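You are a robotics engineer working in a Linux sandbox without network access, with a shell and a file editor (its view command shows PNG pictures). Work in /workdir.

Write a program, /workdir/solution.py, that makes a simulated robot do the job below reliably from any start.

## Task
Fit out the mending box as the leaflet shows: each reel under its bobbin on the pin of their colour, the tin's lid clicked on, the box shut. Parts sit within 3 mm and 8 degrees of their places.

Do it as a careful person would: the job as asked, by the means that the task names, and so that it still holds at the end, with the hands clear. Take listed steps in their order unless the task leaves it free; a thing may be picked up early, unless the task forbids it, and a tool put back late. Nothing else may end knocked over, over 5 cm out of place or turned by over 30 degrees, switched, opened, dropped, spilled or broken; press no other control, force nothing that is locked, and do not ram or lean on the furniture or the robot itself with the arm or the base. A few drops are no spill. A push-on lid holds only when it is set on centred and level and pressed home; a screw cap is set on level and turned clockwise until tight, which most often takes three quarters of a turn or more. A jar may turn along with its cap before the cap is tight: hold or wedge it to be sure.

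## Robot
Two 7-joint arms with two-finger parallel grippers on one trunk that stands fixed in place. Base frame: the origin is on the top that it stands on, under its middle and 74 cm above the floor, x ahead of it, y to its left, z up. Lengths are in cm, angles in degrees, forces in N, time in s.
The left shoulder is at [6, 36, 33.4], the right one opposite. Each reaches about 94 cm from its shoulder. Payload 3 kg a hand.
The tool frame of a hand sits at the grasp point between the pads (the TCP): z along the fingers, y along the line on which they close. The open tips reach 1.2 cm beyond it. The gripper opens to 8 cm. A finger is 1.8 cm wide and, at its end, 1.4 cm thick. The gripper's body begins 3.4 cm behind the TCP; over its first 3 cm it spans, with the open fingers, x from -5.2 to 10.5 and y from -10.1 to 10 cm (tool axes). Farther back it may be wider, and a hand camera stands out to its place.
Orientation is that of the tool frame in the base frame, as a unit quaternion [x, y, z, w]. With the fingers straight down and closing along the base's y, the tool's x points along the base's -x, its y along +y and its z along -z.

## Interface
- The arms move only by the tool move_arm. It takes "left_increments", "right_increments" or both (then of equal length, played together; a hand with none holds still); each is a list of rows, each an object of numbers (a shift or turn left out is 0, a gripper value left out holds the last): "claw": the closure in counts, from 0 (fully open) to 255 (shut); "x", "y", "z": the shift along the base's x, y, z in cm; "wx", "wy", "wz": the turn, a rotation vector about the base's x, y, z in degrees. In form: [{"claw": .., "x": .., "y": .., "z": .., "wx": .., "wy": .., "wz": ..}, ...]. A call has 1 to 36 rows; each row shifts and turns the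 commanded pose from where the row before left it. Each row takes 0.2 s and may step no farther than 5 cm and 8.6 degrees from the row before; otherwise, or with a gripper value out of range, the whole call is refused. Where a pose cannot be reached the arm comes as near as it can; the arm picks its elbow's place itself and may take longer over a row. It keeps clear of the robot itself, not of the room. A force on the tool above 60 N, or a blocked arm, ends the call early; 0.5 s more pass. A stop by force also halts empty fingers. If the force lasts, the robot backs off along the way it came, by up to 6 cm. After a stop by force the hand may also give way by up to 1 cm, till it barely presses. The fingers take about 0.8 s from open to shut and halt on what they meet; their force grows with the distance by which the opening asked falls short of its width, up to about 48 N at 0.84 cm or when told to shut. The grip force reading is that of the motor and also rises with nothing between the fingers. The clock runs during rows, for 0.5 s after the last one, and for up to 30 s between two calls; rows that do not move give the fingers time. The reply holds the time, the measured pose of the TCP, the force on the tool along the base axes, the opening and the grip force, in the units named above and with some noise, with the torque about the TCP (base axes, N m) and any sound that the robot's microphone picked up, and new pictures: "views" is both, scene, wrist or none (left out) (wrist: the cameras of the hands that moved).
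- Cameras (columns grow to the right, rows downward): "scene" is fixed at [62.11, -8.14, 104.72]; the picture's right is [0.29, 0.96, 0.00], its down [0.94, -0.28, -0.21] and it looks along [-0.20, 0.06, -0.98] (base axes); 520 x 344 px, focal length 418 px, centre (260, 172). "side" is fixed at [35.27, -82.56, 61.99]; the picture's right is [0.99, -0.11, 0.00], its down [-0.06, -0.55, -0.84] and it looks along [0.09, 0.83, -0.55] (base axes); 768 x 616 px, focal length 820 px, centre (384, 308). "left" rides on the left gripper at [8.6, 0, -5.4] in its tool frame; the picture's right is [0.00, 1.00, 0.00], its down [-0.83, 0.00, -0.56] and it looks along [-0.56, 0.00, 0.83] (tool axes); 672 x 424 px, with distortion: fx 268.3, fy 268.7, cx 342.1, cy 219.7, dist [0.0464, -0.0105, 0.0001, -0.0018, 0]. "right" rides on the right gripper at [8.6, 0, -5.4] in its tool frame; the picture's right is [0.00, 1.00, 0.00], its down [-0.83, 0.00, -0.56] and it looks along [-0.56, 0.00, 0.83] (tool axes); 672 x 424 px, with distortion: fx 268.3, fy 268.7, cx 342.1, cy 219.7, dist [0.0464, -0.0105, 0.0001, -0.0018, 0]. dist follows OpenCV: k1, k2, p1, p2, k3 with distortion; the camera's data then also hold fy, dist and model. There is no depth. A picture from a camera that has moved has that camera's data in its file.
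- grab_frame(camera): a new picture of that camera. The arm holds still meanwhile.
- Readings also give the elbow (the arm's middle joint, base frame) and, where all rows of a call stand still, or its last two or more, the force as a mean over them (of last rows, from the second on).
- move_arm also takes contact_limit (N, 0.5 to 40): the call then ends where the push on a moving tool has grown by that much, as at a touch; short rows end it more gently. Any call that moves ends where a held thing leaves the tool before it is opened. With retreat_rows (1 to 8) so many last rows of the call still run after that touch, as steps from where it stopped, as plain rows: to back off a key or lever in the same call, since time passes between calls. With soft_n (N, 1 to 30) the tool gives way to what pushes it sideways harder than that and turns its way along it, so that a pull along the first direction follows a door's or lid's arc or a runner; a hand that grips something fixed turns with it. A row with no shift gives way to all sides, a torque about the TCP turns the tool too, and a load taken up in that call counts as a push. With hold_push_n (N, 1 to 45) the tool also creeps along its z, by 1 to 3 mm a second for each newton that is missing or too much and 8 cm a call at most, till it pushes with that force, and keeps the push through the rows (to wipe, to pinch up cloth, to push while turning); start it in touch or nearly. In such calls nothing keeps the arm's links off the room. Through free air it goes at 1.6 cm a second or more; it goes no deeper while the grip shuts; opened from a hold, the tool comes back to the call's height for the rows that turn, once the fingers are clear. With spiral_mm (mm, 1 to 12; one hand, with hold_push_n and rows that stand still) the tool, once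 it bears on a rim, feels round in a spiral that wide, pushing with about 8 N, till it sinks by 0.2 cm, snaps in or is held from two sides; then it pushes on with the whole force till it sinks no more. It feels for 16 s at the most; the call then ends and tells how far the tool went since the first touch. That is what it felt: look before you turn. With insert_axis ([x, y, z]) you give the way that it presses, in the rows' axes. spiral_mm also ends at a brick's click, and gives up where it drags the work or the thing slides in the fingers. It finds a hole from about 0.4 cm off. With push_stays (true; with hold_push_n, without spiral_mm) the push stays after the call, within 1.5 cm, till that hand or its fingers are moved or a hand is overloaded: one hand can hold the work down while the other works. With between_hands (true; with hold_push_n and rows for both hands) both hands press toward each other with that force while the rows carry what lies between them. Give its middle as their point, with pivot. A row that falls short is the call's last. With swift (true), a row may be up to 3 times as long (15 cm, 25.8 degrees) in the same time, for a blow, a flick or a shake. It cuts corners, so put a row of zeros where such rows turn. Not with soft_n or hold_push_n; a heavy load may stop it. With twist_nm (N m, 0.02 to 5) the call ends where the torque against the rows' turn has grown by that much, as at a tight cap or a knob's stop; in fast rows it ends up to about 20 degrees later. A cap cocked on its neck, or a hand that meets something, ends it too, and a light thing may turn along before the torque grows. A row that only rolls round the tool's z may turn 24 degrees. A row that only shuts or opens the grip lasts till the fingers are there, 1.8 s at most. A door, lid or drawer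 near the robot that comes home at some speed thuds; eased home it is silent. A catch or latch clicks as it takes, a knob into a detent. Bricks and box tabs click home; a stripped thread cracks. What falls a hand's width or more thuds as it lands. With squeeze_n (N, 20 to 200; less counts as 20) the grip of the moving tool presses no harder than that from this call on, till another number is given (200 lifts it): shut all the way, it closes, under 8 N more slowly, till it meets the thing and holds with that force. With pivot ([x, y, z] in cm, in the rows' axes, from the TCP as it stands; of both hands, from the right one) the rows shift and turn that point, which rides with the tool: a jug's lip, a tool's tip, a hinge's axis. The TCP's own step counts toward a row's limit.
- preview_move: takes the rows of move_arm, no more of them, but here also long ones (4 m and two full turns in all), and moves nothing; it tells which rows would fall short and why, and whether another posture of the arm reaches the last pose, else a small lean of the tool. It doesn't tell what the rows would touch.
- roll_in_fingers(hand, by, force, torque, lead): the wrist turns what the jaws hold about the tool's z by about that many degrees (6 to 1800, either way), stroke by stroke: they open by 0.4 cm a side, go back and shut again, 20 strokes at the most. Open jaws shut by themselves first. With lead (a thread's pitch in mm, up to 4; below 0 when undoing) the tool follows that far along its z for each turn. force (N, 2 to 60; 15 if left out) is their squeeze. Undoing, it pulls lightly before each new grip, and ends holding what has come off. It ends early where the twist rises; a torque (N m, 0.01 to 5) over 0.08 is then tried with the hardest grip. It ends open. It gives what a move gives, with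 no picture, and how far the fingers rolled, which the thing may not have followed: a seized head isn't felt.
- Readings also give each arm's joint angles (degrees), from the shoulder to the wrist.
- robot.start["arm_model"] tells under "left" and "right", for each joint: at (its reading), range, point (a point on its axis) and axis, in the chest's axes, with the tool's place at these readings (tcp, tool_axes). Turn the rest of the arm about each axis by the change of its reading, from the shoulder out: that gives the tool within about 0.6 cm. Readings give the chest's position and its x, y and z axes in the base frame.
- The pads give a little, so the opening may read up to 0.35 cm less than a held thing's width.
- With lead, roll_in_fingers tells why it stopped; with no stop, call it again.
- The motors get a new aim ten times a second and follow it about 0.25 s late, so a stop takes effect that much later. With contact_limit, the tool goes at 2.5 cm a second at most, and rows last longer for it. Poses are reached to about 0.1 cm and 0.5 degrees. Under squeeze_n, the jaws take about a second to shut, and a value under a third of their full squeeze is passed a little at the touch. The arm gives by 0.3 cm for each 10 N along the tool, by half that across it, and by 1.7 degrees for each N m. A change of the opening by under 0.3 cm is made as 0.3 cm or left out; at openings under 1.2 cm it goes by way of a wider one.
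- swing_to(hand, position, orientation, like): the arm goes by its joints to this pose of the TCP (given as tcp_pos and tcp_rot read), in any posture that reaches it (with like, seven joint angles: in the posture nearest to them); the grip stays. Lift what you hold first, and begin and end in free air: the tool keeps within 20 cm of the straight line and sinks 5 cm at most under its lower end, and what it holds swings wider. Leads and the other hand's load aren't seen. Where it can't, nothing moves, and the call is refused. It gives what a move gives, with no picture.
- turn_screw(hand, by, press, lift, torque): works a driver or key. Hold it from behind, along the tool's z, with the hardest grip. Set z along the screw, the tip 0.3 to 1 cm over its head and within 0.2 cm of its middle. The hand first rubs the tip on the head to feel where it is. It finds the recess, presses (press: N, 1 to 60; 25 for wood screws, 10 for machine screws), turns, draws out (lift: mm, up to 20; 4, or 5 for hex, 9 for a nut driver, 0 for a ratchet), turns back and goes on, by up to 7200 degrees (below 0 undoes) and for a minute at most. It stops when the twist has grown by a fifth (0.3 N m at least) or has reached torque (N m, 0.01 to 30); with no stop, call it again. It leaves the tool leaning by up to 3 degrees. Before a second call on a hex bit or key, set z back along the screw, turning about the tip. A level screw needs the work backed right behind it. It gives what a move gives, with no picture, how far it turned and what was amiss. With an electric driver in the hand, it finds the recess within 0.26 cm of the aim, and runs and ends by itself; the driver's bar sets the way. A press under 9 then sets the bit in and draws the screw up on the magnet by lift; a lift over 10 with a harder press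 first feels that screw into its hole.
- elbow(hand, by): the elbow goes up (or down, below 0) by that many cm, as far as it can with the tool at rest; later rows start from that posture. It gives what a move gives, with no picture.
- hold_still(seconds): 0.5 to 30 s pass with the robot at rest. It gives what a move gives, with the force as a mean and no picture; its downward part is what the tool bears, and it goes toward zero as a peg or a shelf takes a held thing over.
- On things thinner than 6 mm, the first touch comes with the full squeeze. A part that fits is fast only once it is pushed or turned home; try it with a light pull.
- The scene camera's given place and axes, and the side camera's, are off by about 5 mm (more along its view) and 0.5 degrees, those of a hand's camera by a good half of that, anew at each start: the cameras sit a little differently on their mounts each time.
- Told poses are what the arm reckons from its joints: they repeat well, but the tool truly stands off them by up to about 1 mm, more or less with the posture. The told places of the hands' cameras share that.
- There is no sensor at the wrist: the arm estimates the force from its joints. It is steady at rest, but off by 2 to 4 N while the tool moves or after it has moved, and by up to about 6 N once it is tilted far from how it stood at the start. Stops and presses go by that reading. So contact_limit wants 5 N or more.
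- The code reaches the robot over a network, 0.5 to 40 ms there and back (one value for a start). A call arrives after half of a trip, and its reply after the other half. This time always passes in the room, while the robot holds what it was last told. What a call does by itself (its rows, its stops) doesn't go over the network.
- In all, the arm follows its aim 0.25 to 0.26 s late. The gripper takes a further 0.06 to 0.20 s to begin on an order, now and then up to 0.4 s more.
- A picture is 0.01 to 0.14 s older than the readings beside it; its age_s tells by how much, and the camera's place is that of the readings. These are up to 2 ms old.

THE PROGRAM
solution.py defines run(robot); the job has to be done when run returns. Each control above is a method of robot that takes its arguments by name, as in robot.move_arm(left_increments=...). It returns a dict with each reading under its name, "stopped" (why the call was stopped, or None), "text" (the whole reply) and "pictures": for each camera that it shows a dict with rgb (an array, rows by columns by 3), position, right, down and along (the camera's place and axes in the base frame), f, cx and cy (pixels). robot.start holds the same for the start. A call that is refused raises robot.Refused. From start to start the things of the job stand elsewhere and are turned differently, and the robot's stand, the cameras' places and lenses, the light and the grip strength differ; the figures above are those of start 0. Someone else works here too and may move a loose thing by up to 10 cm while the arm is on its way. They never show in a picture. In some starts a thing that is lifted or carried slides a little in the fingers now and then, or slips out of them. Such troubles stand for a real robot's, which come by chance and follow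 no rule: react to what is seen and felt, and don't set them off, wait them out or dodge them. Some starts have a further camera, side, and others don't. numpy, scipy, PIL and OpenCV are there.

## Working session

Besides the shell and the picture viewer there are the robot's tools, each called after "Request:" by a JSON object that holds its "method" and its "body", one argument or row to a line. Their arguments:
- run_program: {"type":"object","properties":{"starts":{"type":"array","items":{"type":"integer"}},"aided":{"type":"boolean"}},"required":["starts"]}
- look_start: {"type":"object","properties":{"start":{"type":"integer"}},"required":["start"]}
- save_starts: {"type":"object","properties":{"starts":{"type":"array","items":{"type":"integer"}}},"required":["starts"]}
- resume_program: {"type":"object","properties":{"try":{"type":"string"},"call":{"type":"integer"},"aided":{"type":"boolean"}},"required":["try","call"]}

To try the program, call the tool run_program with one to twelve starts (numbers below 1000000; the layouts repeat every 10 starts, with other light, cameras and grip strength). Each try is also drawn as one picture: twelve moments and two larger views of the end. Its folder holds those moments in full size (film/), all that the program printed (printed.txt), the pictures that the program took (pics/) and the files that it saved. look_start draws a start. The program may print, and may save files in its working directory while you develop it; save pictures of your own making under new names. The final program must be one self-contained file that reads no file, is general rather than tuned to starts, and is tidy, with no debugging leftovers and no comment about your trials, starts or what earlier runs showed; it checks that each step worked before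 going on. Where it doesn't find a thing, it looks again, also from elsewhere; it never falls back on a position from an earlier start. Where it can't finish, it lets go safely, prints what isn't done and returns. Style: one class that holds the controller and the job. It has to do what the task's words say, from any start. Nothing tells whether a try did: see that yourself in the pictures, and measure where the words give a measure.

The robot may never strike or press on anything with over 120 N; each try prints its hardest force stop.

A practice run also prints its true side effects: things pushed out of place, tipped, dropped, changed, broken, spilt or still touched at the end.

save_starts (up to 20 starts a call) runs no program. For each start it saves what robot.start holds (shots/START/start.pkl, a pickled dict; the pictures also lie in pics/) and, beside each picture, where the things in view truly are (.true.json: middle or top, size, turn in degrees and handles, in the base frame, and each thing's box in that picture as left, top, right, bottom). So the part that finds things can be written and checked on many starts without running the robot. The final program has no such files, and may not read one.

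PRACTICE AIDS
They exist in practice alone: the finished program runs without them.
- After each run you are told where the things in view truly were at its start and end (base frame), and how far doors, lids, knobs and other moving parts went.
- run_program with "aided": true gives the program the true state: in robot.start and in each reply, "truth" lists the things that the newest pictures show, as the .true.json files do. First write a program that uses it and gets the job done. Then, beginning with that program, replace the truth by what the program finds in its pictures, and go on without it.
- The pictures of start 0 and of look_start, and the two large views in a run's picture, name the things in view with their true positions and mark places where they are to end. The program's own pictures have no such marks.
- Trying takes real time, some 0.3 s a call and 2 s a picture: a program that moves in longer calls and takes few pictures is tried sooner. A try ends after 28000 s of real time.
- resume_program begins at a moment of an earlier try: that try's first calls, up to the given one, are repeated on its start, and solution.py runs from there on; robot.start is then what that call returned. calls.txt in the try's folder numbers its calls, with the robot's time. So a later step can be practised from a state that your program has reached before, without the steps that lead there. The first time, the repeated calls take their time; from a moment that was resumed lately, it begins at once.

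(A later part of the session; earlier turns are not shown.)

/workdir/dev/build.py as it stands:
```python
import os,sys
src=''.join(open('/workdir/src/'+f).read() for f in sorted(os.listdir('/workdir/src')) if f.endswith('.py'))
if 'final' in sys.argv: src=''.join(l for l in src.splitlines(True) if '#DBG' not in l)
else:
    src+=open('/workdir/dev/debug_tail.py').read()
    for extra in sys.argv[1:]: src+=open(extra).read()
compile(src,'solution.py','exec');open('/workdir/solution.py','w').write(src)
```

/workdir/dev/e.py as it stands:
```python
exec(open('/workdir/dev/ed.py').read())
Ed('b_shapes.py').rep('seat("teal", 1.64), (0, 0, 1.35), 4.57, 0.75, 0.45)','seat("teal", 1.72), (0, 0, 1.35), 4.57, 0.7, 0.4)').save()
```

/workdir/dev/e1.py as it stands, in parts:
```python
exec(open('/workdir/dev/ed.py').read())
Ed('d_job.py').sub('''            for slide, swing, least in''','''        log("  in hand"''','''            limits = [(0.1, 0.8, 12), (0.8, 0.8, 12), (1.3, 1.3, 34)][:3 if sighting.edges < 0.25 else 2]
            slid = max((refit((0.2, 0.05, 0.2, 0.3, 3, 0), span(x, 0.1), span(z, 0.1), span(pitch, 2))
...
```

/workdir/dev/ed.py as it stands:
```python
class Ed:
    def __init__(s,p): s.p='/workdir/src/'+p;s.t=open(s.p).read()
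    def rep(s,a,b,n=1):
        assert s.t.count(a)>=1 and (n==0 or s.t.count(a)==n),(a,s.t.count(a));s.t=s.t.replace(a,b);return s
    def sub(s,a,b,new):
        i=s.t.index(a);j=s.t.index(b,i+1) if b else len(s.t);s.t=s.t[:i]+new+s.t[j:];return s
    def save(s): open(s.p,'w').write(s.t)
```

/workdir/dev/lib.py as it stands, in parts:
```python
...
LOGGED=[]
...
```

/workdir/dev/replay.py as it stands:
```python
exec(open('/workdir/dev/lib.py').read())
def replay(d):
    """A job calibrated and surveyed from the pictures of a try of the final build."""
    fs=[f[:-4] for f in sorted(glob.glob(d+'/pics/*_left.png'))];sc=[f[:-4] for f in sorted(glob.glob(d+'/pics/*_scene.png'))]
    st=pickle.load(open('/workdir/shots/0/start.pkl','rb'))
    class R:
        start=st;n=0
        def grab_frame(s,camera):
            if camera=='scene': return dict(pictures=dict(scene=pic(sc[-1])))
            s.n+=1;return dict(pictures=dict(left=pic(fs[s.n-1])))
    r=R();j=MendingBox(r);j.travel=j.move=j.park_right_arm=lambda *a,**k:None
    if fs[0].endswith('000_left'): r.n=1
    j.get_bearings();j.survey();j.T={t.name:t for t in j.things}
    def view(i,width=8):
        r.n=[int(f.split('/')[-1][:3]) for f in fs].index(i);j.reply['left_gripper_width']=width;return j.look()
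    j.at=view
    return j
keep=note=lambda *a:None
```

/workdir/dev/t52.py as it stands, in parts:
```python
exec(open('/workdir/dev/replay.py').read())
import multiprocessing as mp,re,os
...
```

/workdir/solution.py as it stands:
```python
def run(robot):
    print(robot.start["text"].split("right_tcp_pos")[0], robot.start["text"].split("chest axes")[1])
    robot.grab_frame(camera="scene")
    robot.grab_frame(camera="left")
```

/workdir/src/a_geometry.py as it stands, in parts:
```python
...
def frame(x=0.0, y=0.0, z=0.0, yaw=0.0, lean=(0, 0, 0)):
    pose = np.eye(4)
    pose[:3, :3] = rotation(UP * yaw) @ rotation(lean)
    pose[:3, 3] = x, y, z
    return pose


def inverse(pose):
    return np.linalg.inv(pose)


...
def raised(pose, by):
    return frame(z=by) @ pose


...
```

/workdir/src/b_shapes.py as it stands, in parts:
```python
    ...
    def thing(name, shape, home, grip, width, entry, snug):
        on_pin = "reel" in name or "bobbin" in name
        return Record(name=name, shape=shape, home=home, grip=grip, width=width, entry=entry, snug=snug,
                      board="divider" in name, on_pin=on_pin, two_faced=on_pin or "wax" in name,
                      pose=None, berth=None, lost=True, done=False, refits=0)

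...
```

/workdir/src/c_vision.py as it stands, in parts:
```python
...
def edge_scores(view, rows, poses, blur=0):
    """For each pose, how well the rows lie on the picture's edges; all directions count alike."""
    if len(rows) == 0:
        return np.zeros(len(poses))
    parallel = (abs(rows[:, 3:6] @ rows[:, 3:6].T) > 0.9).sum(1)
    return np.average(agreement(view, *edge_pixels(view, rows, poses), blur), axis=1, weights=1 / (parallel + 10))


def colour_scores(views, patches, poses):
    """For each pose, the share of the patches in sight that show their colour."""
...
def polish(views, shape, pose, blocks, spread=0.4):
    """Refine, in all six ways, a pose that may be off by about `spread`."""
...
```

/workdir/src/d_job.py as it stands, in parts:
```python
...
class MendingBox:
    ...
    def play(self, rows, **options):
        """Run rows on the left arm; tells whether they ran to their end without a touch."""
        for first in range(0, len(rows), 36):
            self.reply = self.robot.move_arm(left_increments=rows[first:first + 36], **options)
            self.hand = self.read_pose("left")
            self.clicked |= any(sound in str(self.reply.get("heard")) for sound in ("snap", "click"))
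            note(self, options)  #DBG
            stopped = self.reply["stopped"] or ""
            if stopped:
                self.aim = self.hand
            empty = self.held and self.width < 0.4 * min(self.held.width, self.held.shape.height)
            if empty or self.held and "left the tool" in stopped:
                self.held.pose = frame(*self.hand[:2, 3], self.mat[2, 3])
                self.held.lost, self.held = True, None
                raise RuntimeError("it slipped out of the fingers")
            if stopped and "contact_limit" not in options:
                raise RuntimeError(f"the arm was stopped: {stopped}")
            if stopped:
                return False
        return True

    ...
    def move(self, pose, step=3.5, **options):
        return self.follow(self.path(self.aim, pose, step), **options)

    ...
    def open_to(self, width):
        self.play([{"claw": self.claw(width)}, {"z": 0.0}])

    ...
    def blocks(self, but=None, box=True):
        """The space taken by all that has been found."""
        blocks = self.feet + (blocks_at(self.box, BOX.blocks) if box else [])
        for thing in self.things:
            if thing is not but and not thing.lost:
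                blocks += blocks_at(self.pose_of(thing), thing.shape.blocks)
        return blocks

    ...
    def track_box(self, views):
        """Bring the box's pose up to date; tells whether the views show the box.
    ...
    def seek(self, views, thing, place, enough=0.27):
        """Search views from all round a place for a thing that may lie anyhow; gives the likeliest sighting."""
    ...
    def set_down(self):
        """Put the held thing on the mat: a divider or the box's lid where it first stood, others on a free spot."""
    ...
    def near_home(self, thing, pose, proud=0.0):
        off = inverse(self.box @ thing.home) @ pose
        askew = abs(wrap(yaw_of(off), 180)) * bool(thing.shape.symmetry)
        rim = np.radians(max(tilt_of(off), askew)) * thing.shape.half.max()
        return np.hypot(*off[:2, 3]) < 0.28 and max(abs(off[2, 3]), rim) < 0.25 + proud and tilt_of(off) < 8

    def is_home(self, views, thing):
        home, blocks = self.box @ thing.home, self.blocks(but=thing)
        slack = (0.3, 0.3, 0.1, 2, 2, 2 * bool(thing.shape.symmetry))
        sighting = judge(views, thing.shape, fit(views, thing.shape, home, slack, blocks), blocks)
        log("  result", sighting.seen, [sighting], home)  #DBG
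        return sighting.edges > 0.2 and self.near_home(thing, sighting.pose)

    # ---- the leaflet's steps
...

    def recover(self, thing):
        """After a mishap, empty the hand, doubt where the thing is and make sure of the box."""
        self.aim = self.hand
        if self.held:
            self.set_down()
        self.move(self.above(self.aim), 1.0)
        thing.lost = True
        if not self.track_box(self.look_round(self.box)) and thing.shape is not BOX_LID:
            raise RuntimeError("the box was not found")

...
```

```bash
cd /workdir && cp old/final_candidate5.py solution.py; grep -n "^def \|^[A-Z_]* = " src/c_vision.py | tr '\n' ';'; echo; sed -n '/^COLOURS/,/^$/p' src/*.py; sed -n '/^def colour_m/,/^def /p;/^def judge/,/^def clearest/p;/^def likeliest/,/^def /p' src/c_vision.py; sed -n '/^def reel_shape/,/^def divider/p' src/b_shapes.py
```

```text
3:def camera_pose(picture):;10:def make_view(picture, pose, blocks=(), gains=1):;33:def project(view, points, pose=None):;45:def rays(view, pixels):;51:def on_level(view, pixels, z):;57:def with_depth(view, blocks):;65:def in_picture(view, pixels, rim=4):;70:def pixel_values(image, pixels):;75:def in_sight(view, shape, pose, points, blocks):;83:def outline(view, shape, pose, blocks=()):;92:def dim_edges_of(view, known):;102:def carry_all(poses, points):;106:def edge_pixels(view, rows, poses):;112:def agreement(view, pixels, way, blur):;120:def edge_scores(view, rows, poses, blur=0):;128:def colour_scores(views, patches, poses):;144:def trace(view, rows, pose, reach):;164:def misses(view, traced, pose, camera=None):;168:def fit(views, shape, pose, slack, blocks=(), axes=np.eye(3), reaches=(3, 2, 1.5)):;195:def judge(views, shape, pose, blocks=()):;208:def clearest(*sightings):;212:def best_of(views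, shape, pose, poses, blur, blocks=()):;221:def home_in(view, shape, pose, blocks=(), height=0.1):;241:def search(view, shape, rests, near, radius, blocks=(), height=0.1, count=4):;277:def identify(views, shape, rests, near, radius, blocks):;290:def scatter(shape, poses, spread, dice):;298:def polish(views, shape, pose, blocks, spread=0.4):;310:def overlaps(shape, poses, blocks):;317:def drops(shape, poses, blocks, count):;324:def poise(shape, pose, blocks):;333:def colour_seeds(views, shape, near, turns, top):;349:def straight_edges(views, level, blocks):;371:def edge_seeds(shape, edges):;384:def hunt(views, shape, poses, spread, blocks, solids, count=24):;408:def likeliest(sightings, odds, shape, blocks, solids, detail):;421:def seed_places(points, near, radius, grow, step=0.35):;433:def rim_scores(view, shape, poses, blur=2):;
COLOURS = {
    "red": (-22, 16, 0.38, 1, 0.12), "orange": (12, 48, 0.4, 1, 0.25), "yellow": (39, 72, 0.43, 1, 0.2),
    "green": (95, 163, 0.25, 1, 0.1), "teal": (156, 205, 0.2, 1, 0.12), "blue": (200, 245, 0.36, 1, 0.12),
    "purple": (280, 354, 0.22, 1, 0.14), "wood": (18, 72, 0.12, 0.72, 0.18), "cream": (25, 85, 0.1, 0.58, 0.22),
    "brown": (4, 42, 0.25, 1, 0.08), "ply": (20, 55, 0.26, 0.76, 0.15), "pale": (0, 360, 0, 0.42, 0.45),
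    "aqua": (135, 212, 0.2, 1, 0.1), "steel": (0, 360, 0, 0.3, 0), "shade": (0, 360, 0, 1, 0),
}
BIT = {name: 1 << i for i, name in enumerate(COLOURS)}

def judge(views, shape, pose, blocks=()):
    """A sighting: the pose, and from 0 to 1 how well its edges and colours agree with the pictures."""
    marks, weights, seen = [], [], 0
    for view in views:
        rows = outline(view, shape, pose, blocks)
        patches = shape.patches[in_sight(view, shape, pose, shape.patches[:, :3], blocks)]
        marks.append([edge_scores(view, rows, pose[None])[0], colour_scores([view], patches, pose[None])[0]])
        weights.append((len(rows) / np.linalg.norm(view.pose[:3, 3] - pose[:3, 3])) ** 2 + 1e-9)
        seen += len(rows)
    edges, colours = np.average(marks, axis=0, weights=weights) * [min(1, seen / 20), 1]
    return Record(pose=pose, edges=edges, colours=colours, score=max(edges, 0) * colours, seen=seen)


def clearest(*sightings):
def likeliest(sightings, odds, shape, blocks, solids, detail):
    """The best sighting, marked down by its odds, if little shows of it, if it lies in the solids, or if it floats.

    `detail` is how much it counts that a sighting accounts for more edges than another.
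    """
    poses = np.array([sighting.pose for sighting in sightings])
    marks = odds * (1.5 - 2 * overlaps(shape, poses, solids)).clip(0, 1)
    marks *= (1.25 - drops(shape, poses, blocks, 400) / (2 if shape.symmetry else 1)).clip(0.5, 1)
    marks *= [poise(shape, pose, blocks) for pose in poses]
    marked = [changed(s, score=s.score * min(1, s.seen / 200) ** 0.5 * mark) for s, mark in zip(sightings, marks)]
    return max(marked, key=lambda sighting: sighting.score * sighting.seen ** detail)


def seed_places(points, near, radius, grow, step=0.35):
def reel_shape(colour):
    return turned(colour, [(0.4, 0, 1, "wood"), (1.25, 0, 1, ""), (1.25, 0.3, 0, ""), (1.19, 0.3, 1, colour),
                           (1.19, 3.3, 0, ""), (1.25, 3.3, 1, ""), (1.24, 3.6, 1, "wood"), (0.4, 3.6, 1, "")],
                  [(0, 3.6, 1.22)])


def bobbin_shape(colour):
    return turned(colour, [(0.3, 0, 1, ""), (0.45, 0, 1, colour), (0.9, 0, 1, ""), (1.04, 0.03, 1, colour),
                           (1.04, 1.2, 1, ""), (0.9, 1.23, 1, colour), (0.45, 1.23, 1, ""), (0.3, 1.23, 1, "")],
                  [(0, 1.2, 1.05)])


def divider_shape(half, notches, notch_z):
```

```bash
cd /workdir && sed -n '10,32p;128,143p' src/c_vision.py; sed -n '/^def patch/,/^def /p;/^def make_shape/,/^def /p' src/b_shapes.py; cat > dev/t53.py <<'EOF'
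exec(open('/workdir/dev/replay.py').read())
d='runs/036_start83'
j=replay(d)
for t in j.things[:3]: t.done=True
V=[j.at(i) for i in (102,104,106,109)];j.track_box(V)
V=[j.at(i) for i in (111,113,116,118)]
r,y=j.T['red reel'],j.T['yellow reel'];r.lost=y.lost=True
del LOGGED[:]
for t in (r,y):
    for p in (r.pose,j.mat@frame(15.7,8.35)):
        s=polish(V,t.shape,p,j.blocks(but=t));print(t.name,(inverse(j.mat)@s.pose)[:3,3],s.edges,s.colours)
place=r.pose
j.seek(V,y,place);j.seek(V,r,place,.35)
print(*LOGGED,sep='\n')
EOF
time python3 dev/t53.py
```

```text
def make_view(picture, pose, blocks=(), gains=1):
    """A picture with its camera, its colour names, its edge directions and what stands before it."""
    image = np.asarray(picture["rgb"], np.float32)
    smooth = cv2.GaussianBlur(image, (0, 0), 0.7)
    hue, saturation, value = cv2.split(cv2.cvtColor(np.float32(gains * smooth / 255), cv2.COLOR_RGB2HSV))
    names = np.zeros(hue.shape, np.int32)
    ground, tint = (cv2.medianBlur(np.uint8(255 * plane.clip(0, 1)), 101) / 255 for plane in (value, saturation))
    shaded, greyer = value < 0.72 * ground, saturation < tint - 0.15
    distinct = {"shade": shaded, "steel": (value > 0.04 + 1.2 * ground) | greyer & ~shaded}
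    for name, (h0, h1, s0, s1, darkest) in COLOURS.items():
        lit = distinct.get(name, value >= darkest)
        names += BIT[name] * (((hue - h0) % 360 <= h1 - h0) & (saturation >= s0) & (saturation <= s1) & lit)
    gx, gy = cv2.Scharr(smooth, -1, 1, 0) / 32, cv2.Scharr(smooth, -1, 0, 1) / 32
    xx, xy, yy = (gx * gx).sum(2), (gx * gy).sum(2), (gy * gy).sum(2)
    grain = max(9.0, 6 * float(np.percentile(xx + yy, 30)))
    level = cv2.dilate(xx + yy, np.ones((3, 3), np.uint8)) + grain
    return Record(image=image, names=names, lines={0: np.dstack([xx - yy, 2 * xy]) / level[..., None]},
                  grain=np.sqrt(grain), pose=pose, blocks=list(blocks), depth=np.full((1, 1), np.inf),
                  focal=np.array([picture["f"], picture.get("fy", picture["f"])], float),
                  centre=np.array([picture["cx"], picture["cy"]], float),
                  dist=np.array(picture.get("dist", np.zeros(5)), float))


def colour_scores(views, patches, poses):
    """For each pose, the share of the patches in sight that show their colour."""
    points = carry_all(poses, patches[:, :3])
    normals = patches[:, 3:6] @ poses[:, :3, :3].transpose(0, 2, 1)
    telling = (patches[:, 6] != BIT["steel"]) | (normals[..., 2] > 0.6)
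    right = seen = turned_to = 0
    for view in views:
        pixels, sight = project(view, points), view.pose[:3, 3] - points
        distance = np.linalg.norm(sight, axis=2)
        facing = np.clip((sight * normals).sum(2) / distance - 0.05, 0, 0.4) * telling
        weight = facing * in_picture(view, pixels, 0) * (distance < pixel_values(view.depth, pixels / 3))
        right += (weight * (pixel_values(view.names, pixels) & patches[:, 6].astype(int) > 0)).sum(1)
        seen, turned_to = seen + weight.sum(1), turned_to + facing.sum(1)
    return right / np.maximum(seen, 0.6 / np.sqrt(len(views)) * turned_to + 1e-6)


def patch(points, normal, colour):
    bits = sum(BIT[name] for name in colour.split())
    return np.c_[points, np.broadcast_to(normal, points.shape), np.full(len(points), bits)]


def disc(x, y, z, radius, colour):
def make_shape(edges, patches, blocks, key, symmetry):
    """`key` is the colour that a search starts from; `symmetry` is 0 for round things."""
    edges, patches = np.vstack(edges), np.vstack(patches)
    low, high = edges[:, :3].min(0), edges[:, :3].max(0)
    anchor = patches[patches[:, 6].astype(int) & BIT[key] > 0, :3].mean(0)
    return Record(edges=edges, patches=patches, blocks=blocks, key=BIT[key], anchor=anchor,
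                  symmetry=symmetry, middle=(low + high) / 2, half=(high - low) / 2, height=high[2])


def turned(key, profile, drums):
red reel [29.08  6.54  0.06] 0.6441575156212552 0.9973381224194392
red reel [15.64  8.34  0.08] 0.5709613954902684 0.5120515255917157
yellow reel [29.08  6.54  0.06] 0.6441575156212552 0.6222446948107043
yellow reel [15.64  8.34  0.08] 0.5709613954902684 0.9999999999906738
  seek yellow reel 0.43 e0.44 c0.99 n430 [15.83  8.11  0.29] yaw -0 tilt 0.00
  seek red reel 0.65 e0.65 c1.00 n626 [29.08  6.54  0.05] yaw -0 tilt 0.00
real	1m29.487s
user	1m27.935s
sys	0m4.125s
```

```bash
cd /workdir && cat dev/t8.py | head -30; echo ------; cat dev/t19.py | head -30; echo -----; cat runs/01[5-9]_*/log.txt runs/02[01]_*/log.txt | awk '/== /{n=$3" "$4} /  result/&&n~/reel|bobbin/{print substr($5,2), n}' | sort -n | head -8; grep -n "^PINS" src/*.py
```

```text
exec(open('/workdir/dev/lib.py').read())
# t8.py pattern... : repeat every logged seek offline
import re,multiprocessing as mp
cv2.setNumThreads(1)
def cases(patterns):
    out=[]
    for p in patterns:
        p,_,only=p.partition(':')
        for d in sorted(glob.glob(p)):
            for l in open(d+'/log.txt'):
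                m=re.match(r'\[v(\d+)\]\s+seek (.+?) (\d\.\d\d) e',l)
                if m and (not only or m[1] in only.split(',')): out.append((d,int(m[1]),m[2],m[3]))
    return out
def case(c):
    d,i,n,was=c;K=load_run(d);ks=K[i-3:i+1];j=offline(ks[-1]);t=j.T[n];t.lost=True;views=[kview(k) for k in ks];t0=time.time()
    place=t.pose if t.pose is not None and np.hypot(*(t.pose-ks[-1]['hand'])[:2,3])<3 else frame(*ks[-1]['hand'][:2,3],j.mat[2,3])
    t.pose=j.seek(views,t,place).pose
    name=TRUE.get(n,n.replace('first ','').replace('second ',''));m=carry(t.pose,t.shape.middle);errs=[]
    for k in ks:
        T=k.get('truth') or [];T=T['things'] if isinstance(T,dict) else T
        errs+=[(round(float(np.linalg.norm(m-x['centre'])),2),x.get('tilt')) for x in T if x['name']==name]
    blocks=j.blocks(but=t);vs=sorted(views,key=lambda v:-len(outline(v,t.shape,t.pose,blocks)))[:2]
    im=np.hstack([crop(v,t.shape,t.pose,blocks,140 if t.shape.symmetry else 70,280) for v in vs])
    return f'{d[5:]} v{i} {time.time()-t0:.0f}s was {was}{LOGGED[-1][6:]} err {min(errs,key=lambda e:e[0]) if errs else None}',cv2.putText(im,f'{d[14:]}:{i}',(3,18),0,.6,(0,255,255),2)
if __name__=='__main__':
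    R=mp.Pool(2).map(case,cases(sys.argv[1:]),1)
    for o,_ in R: print(o)
    sheet([im for _,im in R][:12],3,'dev/a.png')
------
exec(open('/workdir/dev/lib.py').read())
from multiprocessing import Pool
cv2.setNumThreads(1)
S=surveys()
if sys.argv[1:]: S={int(s):S[int(s)] for s in sys.argv[1:]}
def one(s):
    ks=S[s][0];j=offline(ks[0]);j.feet=[];V=iter([kview(k) for k in ks]);j.look=lambda:next(V);j.travel=lambda*a,**k:None
    for t in j.things:t.lost=True
    LOGGED.clear();t0=time.time();j.survey();bad=[]
    for t in j.things:
        opts=[LAYOUT[n] for n in LAYOUT if n==t.name or 'short' in n and 'short' in t.name]
        if t.lost or min(np.linalg.norm((inverse(j.mat)@t.pose)[:2,3]-o[:2]) for o in opts)>.35: bad.append((t.name,None if t.lost else (inverse(j.mat)@t.pose)[:2,3]))
    V=[kview(k) for k in ks]
    sc={t.name:judge(V,t.shape,t.pose,j.blocks(but=t)) for t in j.things if not t.lost}
    return s,bad,{n:(x.edges,x.colours) for n,x in sc.items()},time.time()-t0,list(LOGGED)
with Pool(2) as p: R=p.map(one,list(S),1)
for s,bad,sc,t,L in R:
    if bad or len(R)<4: print(s,bad);print('\n'.join(l[:170] for l in L if 'divider' in l or any(b[0] in l for b in bad)))
for n in LAYOUT:
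    v=np.array([(*r[2][n],r[0]) for r in R if n in r[2]]);print('%-22s e %.2f (%d) %.2f  c %.2f (%d) %.2f'%(n,v[:,0].min(),v[v[:,0].argmin(),2],np.median(v[:,0]),v[:,1].min(),v[v[:,1].argmin(),2],np.median(v[:,1])))
print(len(R),np.mean([r[3] for r in R]))
m=sorted((float(l.split()[3][1:])*float(l.split()[4][1:])-max(eval(l[l.rindex('['):])+[0]),r[0]) for r in R for l in r[4] if 'spot long' in l);print([(round(a,2),b) for a,b in m[:8]])
-----
0.63 yellow bobbin
0.68 yellow bobbin
0.68 yellow bobbin
0.71 yellow bobbin
0.71 yellow reel
0.75 yellow bobbin
0.81 yellow bobbin
0.83 yellow reel
src/b_shapes.py:140:PINS = {"red": -9.9, "yellow": -6.3, "green": 6.3, "blue": 9.9}
```

```bash
cd /workdir && python3 - <<'EOF'
exec(open('dev/ed.py').read())
Ed('c_vision.py').rep('''    """A sighting: the pose, and from 0 to 1 how well its edges and colours agree with the pictures."""
    marks, weights, seen = [], [], 0
''','''    """A sighting: the pose, and from 0 to 1 how well its edges and colours agree with the pictures.

    Reels and bobbins differ in nothing but their thread, so one of another colour gets no marks.
    """
    marks, weights, seen = [], [], 0
    wound = any(shape.key == BIT[colour] for colour in PINS)
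''').rep('''        marks.append([edge_scores(view, rows, pose[None])[0], colour_scores([view], patches, pose[None])[0]])
''','''        thread = colour_scores([view], patches[patches[:, 6] == shape.key], pose[None])[0] if wound else 1
        marks.append([edge_scores(view, rows, pose[None])[0], colour_scores([view], patches, pose[None])[0], thread])
''').rep('''    edges, colours = np.average(marks, axis=0, weights=weights) * [min(1, seen / 20), 1]
''','''    edges, colours, thread = np.average(marks, axis=0, weights=weights)
    edges, colours = edges * min(1, seen / 20), colours * min(1, 2.5 * thread)
''').save()
e=Ed('d_job.py')
e.rep('''        return sighting.edges > 0.2 and self.near_home(thing, sighting.pose)
''','''        right_colour = sighting.colours > 0.2 or not thing.on_pin
        return sighting.edges > 0.2 and right_colour and self.near_home(thing, sighting.pose)
''')
e.rep('''    def recover(self, thing):
        """After a mishap, empty the hand, doubt where the thing is and make sure of the box."""
        self.aim = self.hand
        if self.held:
            self.set_down()
''','''    def empty_hand(self):
        """Set down what is held, or open the fingers if a mishap has left them shut on something."""
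        self.aim = self.hand
        if self.held:
            self.set_down()
        elif self.width > 0.15 and self.reply["left_grasp_force"] > 10:
            self.open_to(self.width + 0.6)

    def recover(self, thing):
        """After a mishap, empty the hand, doubt where the thing is and make sure of the box."""
        self.empty_hand()
''')
e.rep('''        self.aim = self.hand
        for step in (self.set_down, lambda: self.move(raised(self.aim, -30), 0.5, contact_limit=8), self.release):
            try:
                if self.held:
                    step()
            except (RuntimeError, self.robot.Refused) as trouble:
                print(f"While letting go: {trouble}")
''','''        for step in (self.empty_hand, lambda: self.move(raised(self.aim, -30), 0.5, contact_limit=8), self.release):
            try:
                step()
            except (RuntimeError, self.robot.Refused) as trouble:
                print(f"While letting go: {trouble}")
            if not self.held:
                break
''')
e.save()
EOF
grep -n "is_home(" src/d_job.py; python3 dev/t53.py; grep -c "seek .* \(reel\|bobbin\)" runs/01[5-9]_*/log.txt runs/02[01]_*/log.txt | grep -v ":0" | tr '\n' ' '
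```

```text
882:    def is_home(self, views, thing):
938:        thing.done = self.is_home(views, thing)
red reel [29.08  6.54  0.06] 0.6441575156212552 0.9973381224194392
red reel [15.64  8.34  0.08] 0.5709613954902684 0.0
yellow reel [29.08  6.54  0.06] 0.6441575156212552 0.0
yellow reel [15.64  8.34  0.08] 0.5709613954902684 0.9999999999906738
  seek yellow reel 0.43 e0.44 c0.99 n430 [15.83  8.11  0.29] yaw -0 tilt 0.00
  seek red reel 0.65 e0.65 c1.00 n626 [29.08  6.54  0.05] yaw -0 tilt 0.00
runs/015_start0/log.txt:4 runs/015_start1/log.txt:28 runs/015_start2/log.txt:8 runs/015_start3/log.txt:2 runs/015_start4/log.txt:14 runs/015_start5/log.txt:33 runs/015_start6/log.txt:2 runs/015_start7/log.txt:4 runs/016_start36/log.txt:2 runs/016_start37/log.txt:2 runs/019_start44/log.txt:1 runs/019_start45/log.txt:1 runs/019_start48/log.txt:5 runs/019_start49/log.txt:1 runs/019_start52/log.txt:2 runs/019_start53/log.txt:2 runs/020_start700/log.txt:2 runs/020_start701/log.txt:3 runs/020_start702/log.txt:3 runs/020_start703/log.txt:4 runs/020_start704/log.txt:8 runs/020_start705/log.txt:5 runs/020_start706/log.txt:5 runs/020_start707/log.txt:4 runs/020_start709/log.txt:1 runs/021_start711/log.txt:1 runs/021_start715/log.txt:4 
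```

```bash
cd /workdir && sed -i 's/for t in j.things: t.pose=k\[.poses.\]\[t.name\];/if "shut tin" in k["poses"]: j.T["button tin"].done=True;j.join_tin(j.things[-2]);j.T={t.name:t for t in j.things}\n    for t in j.things: t.pose=k["poses"][t.name];/' dev/lib.py && args=$(grep -o "^\[v[0-9]*\] *seek .* reel" runs/019_*/log.txt runs/02[01]_*/log.txt | sed -E 's#/log.txt:\[v([0-9]+)\].*#:\1#' | tr '\n' ' '); echo $args | wc -w; (python3 dev/t8.py $args > dev/t8.out 2>&1 &) ; python3 dev/build.py
```

```text
31
```

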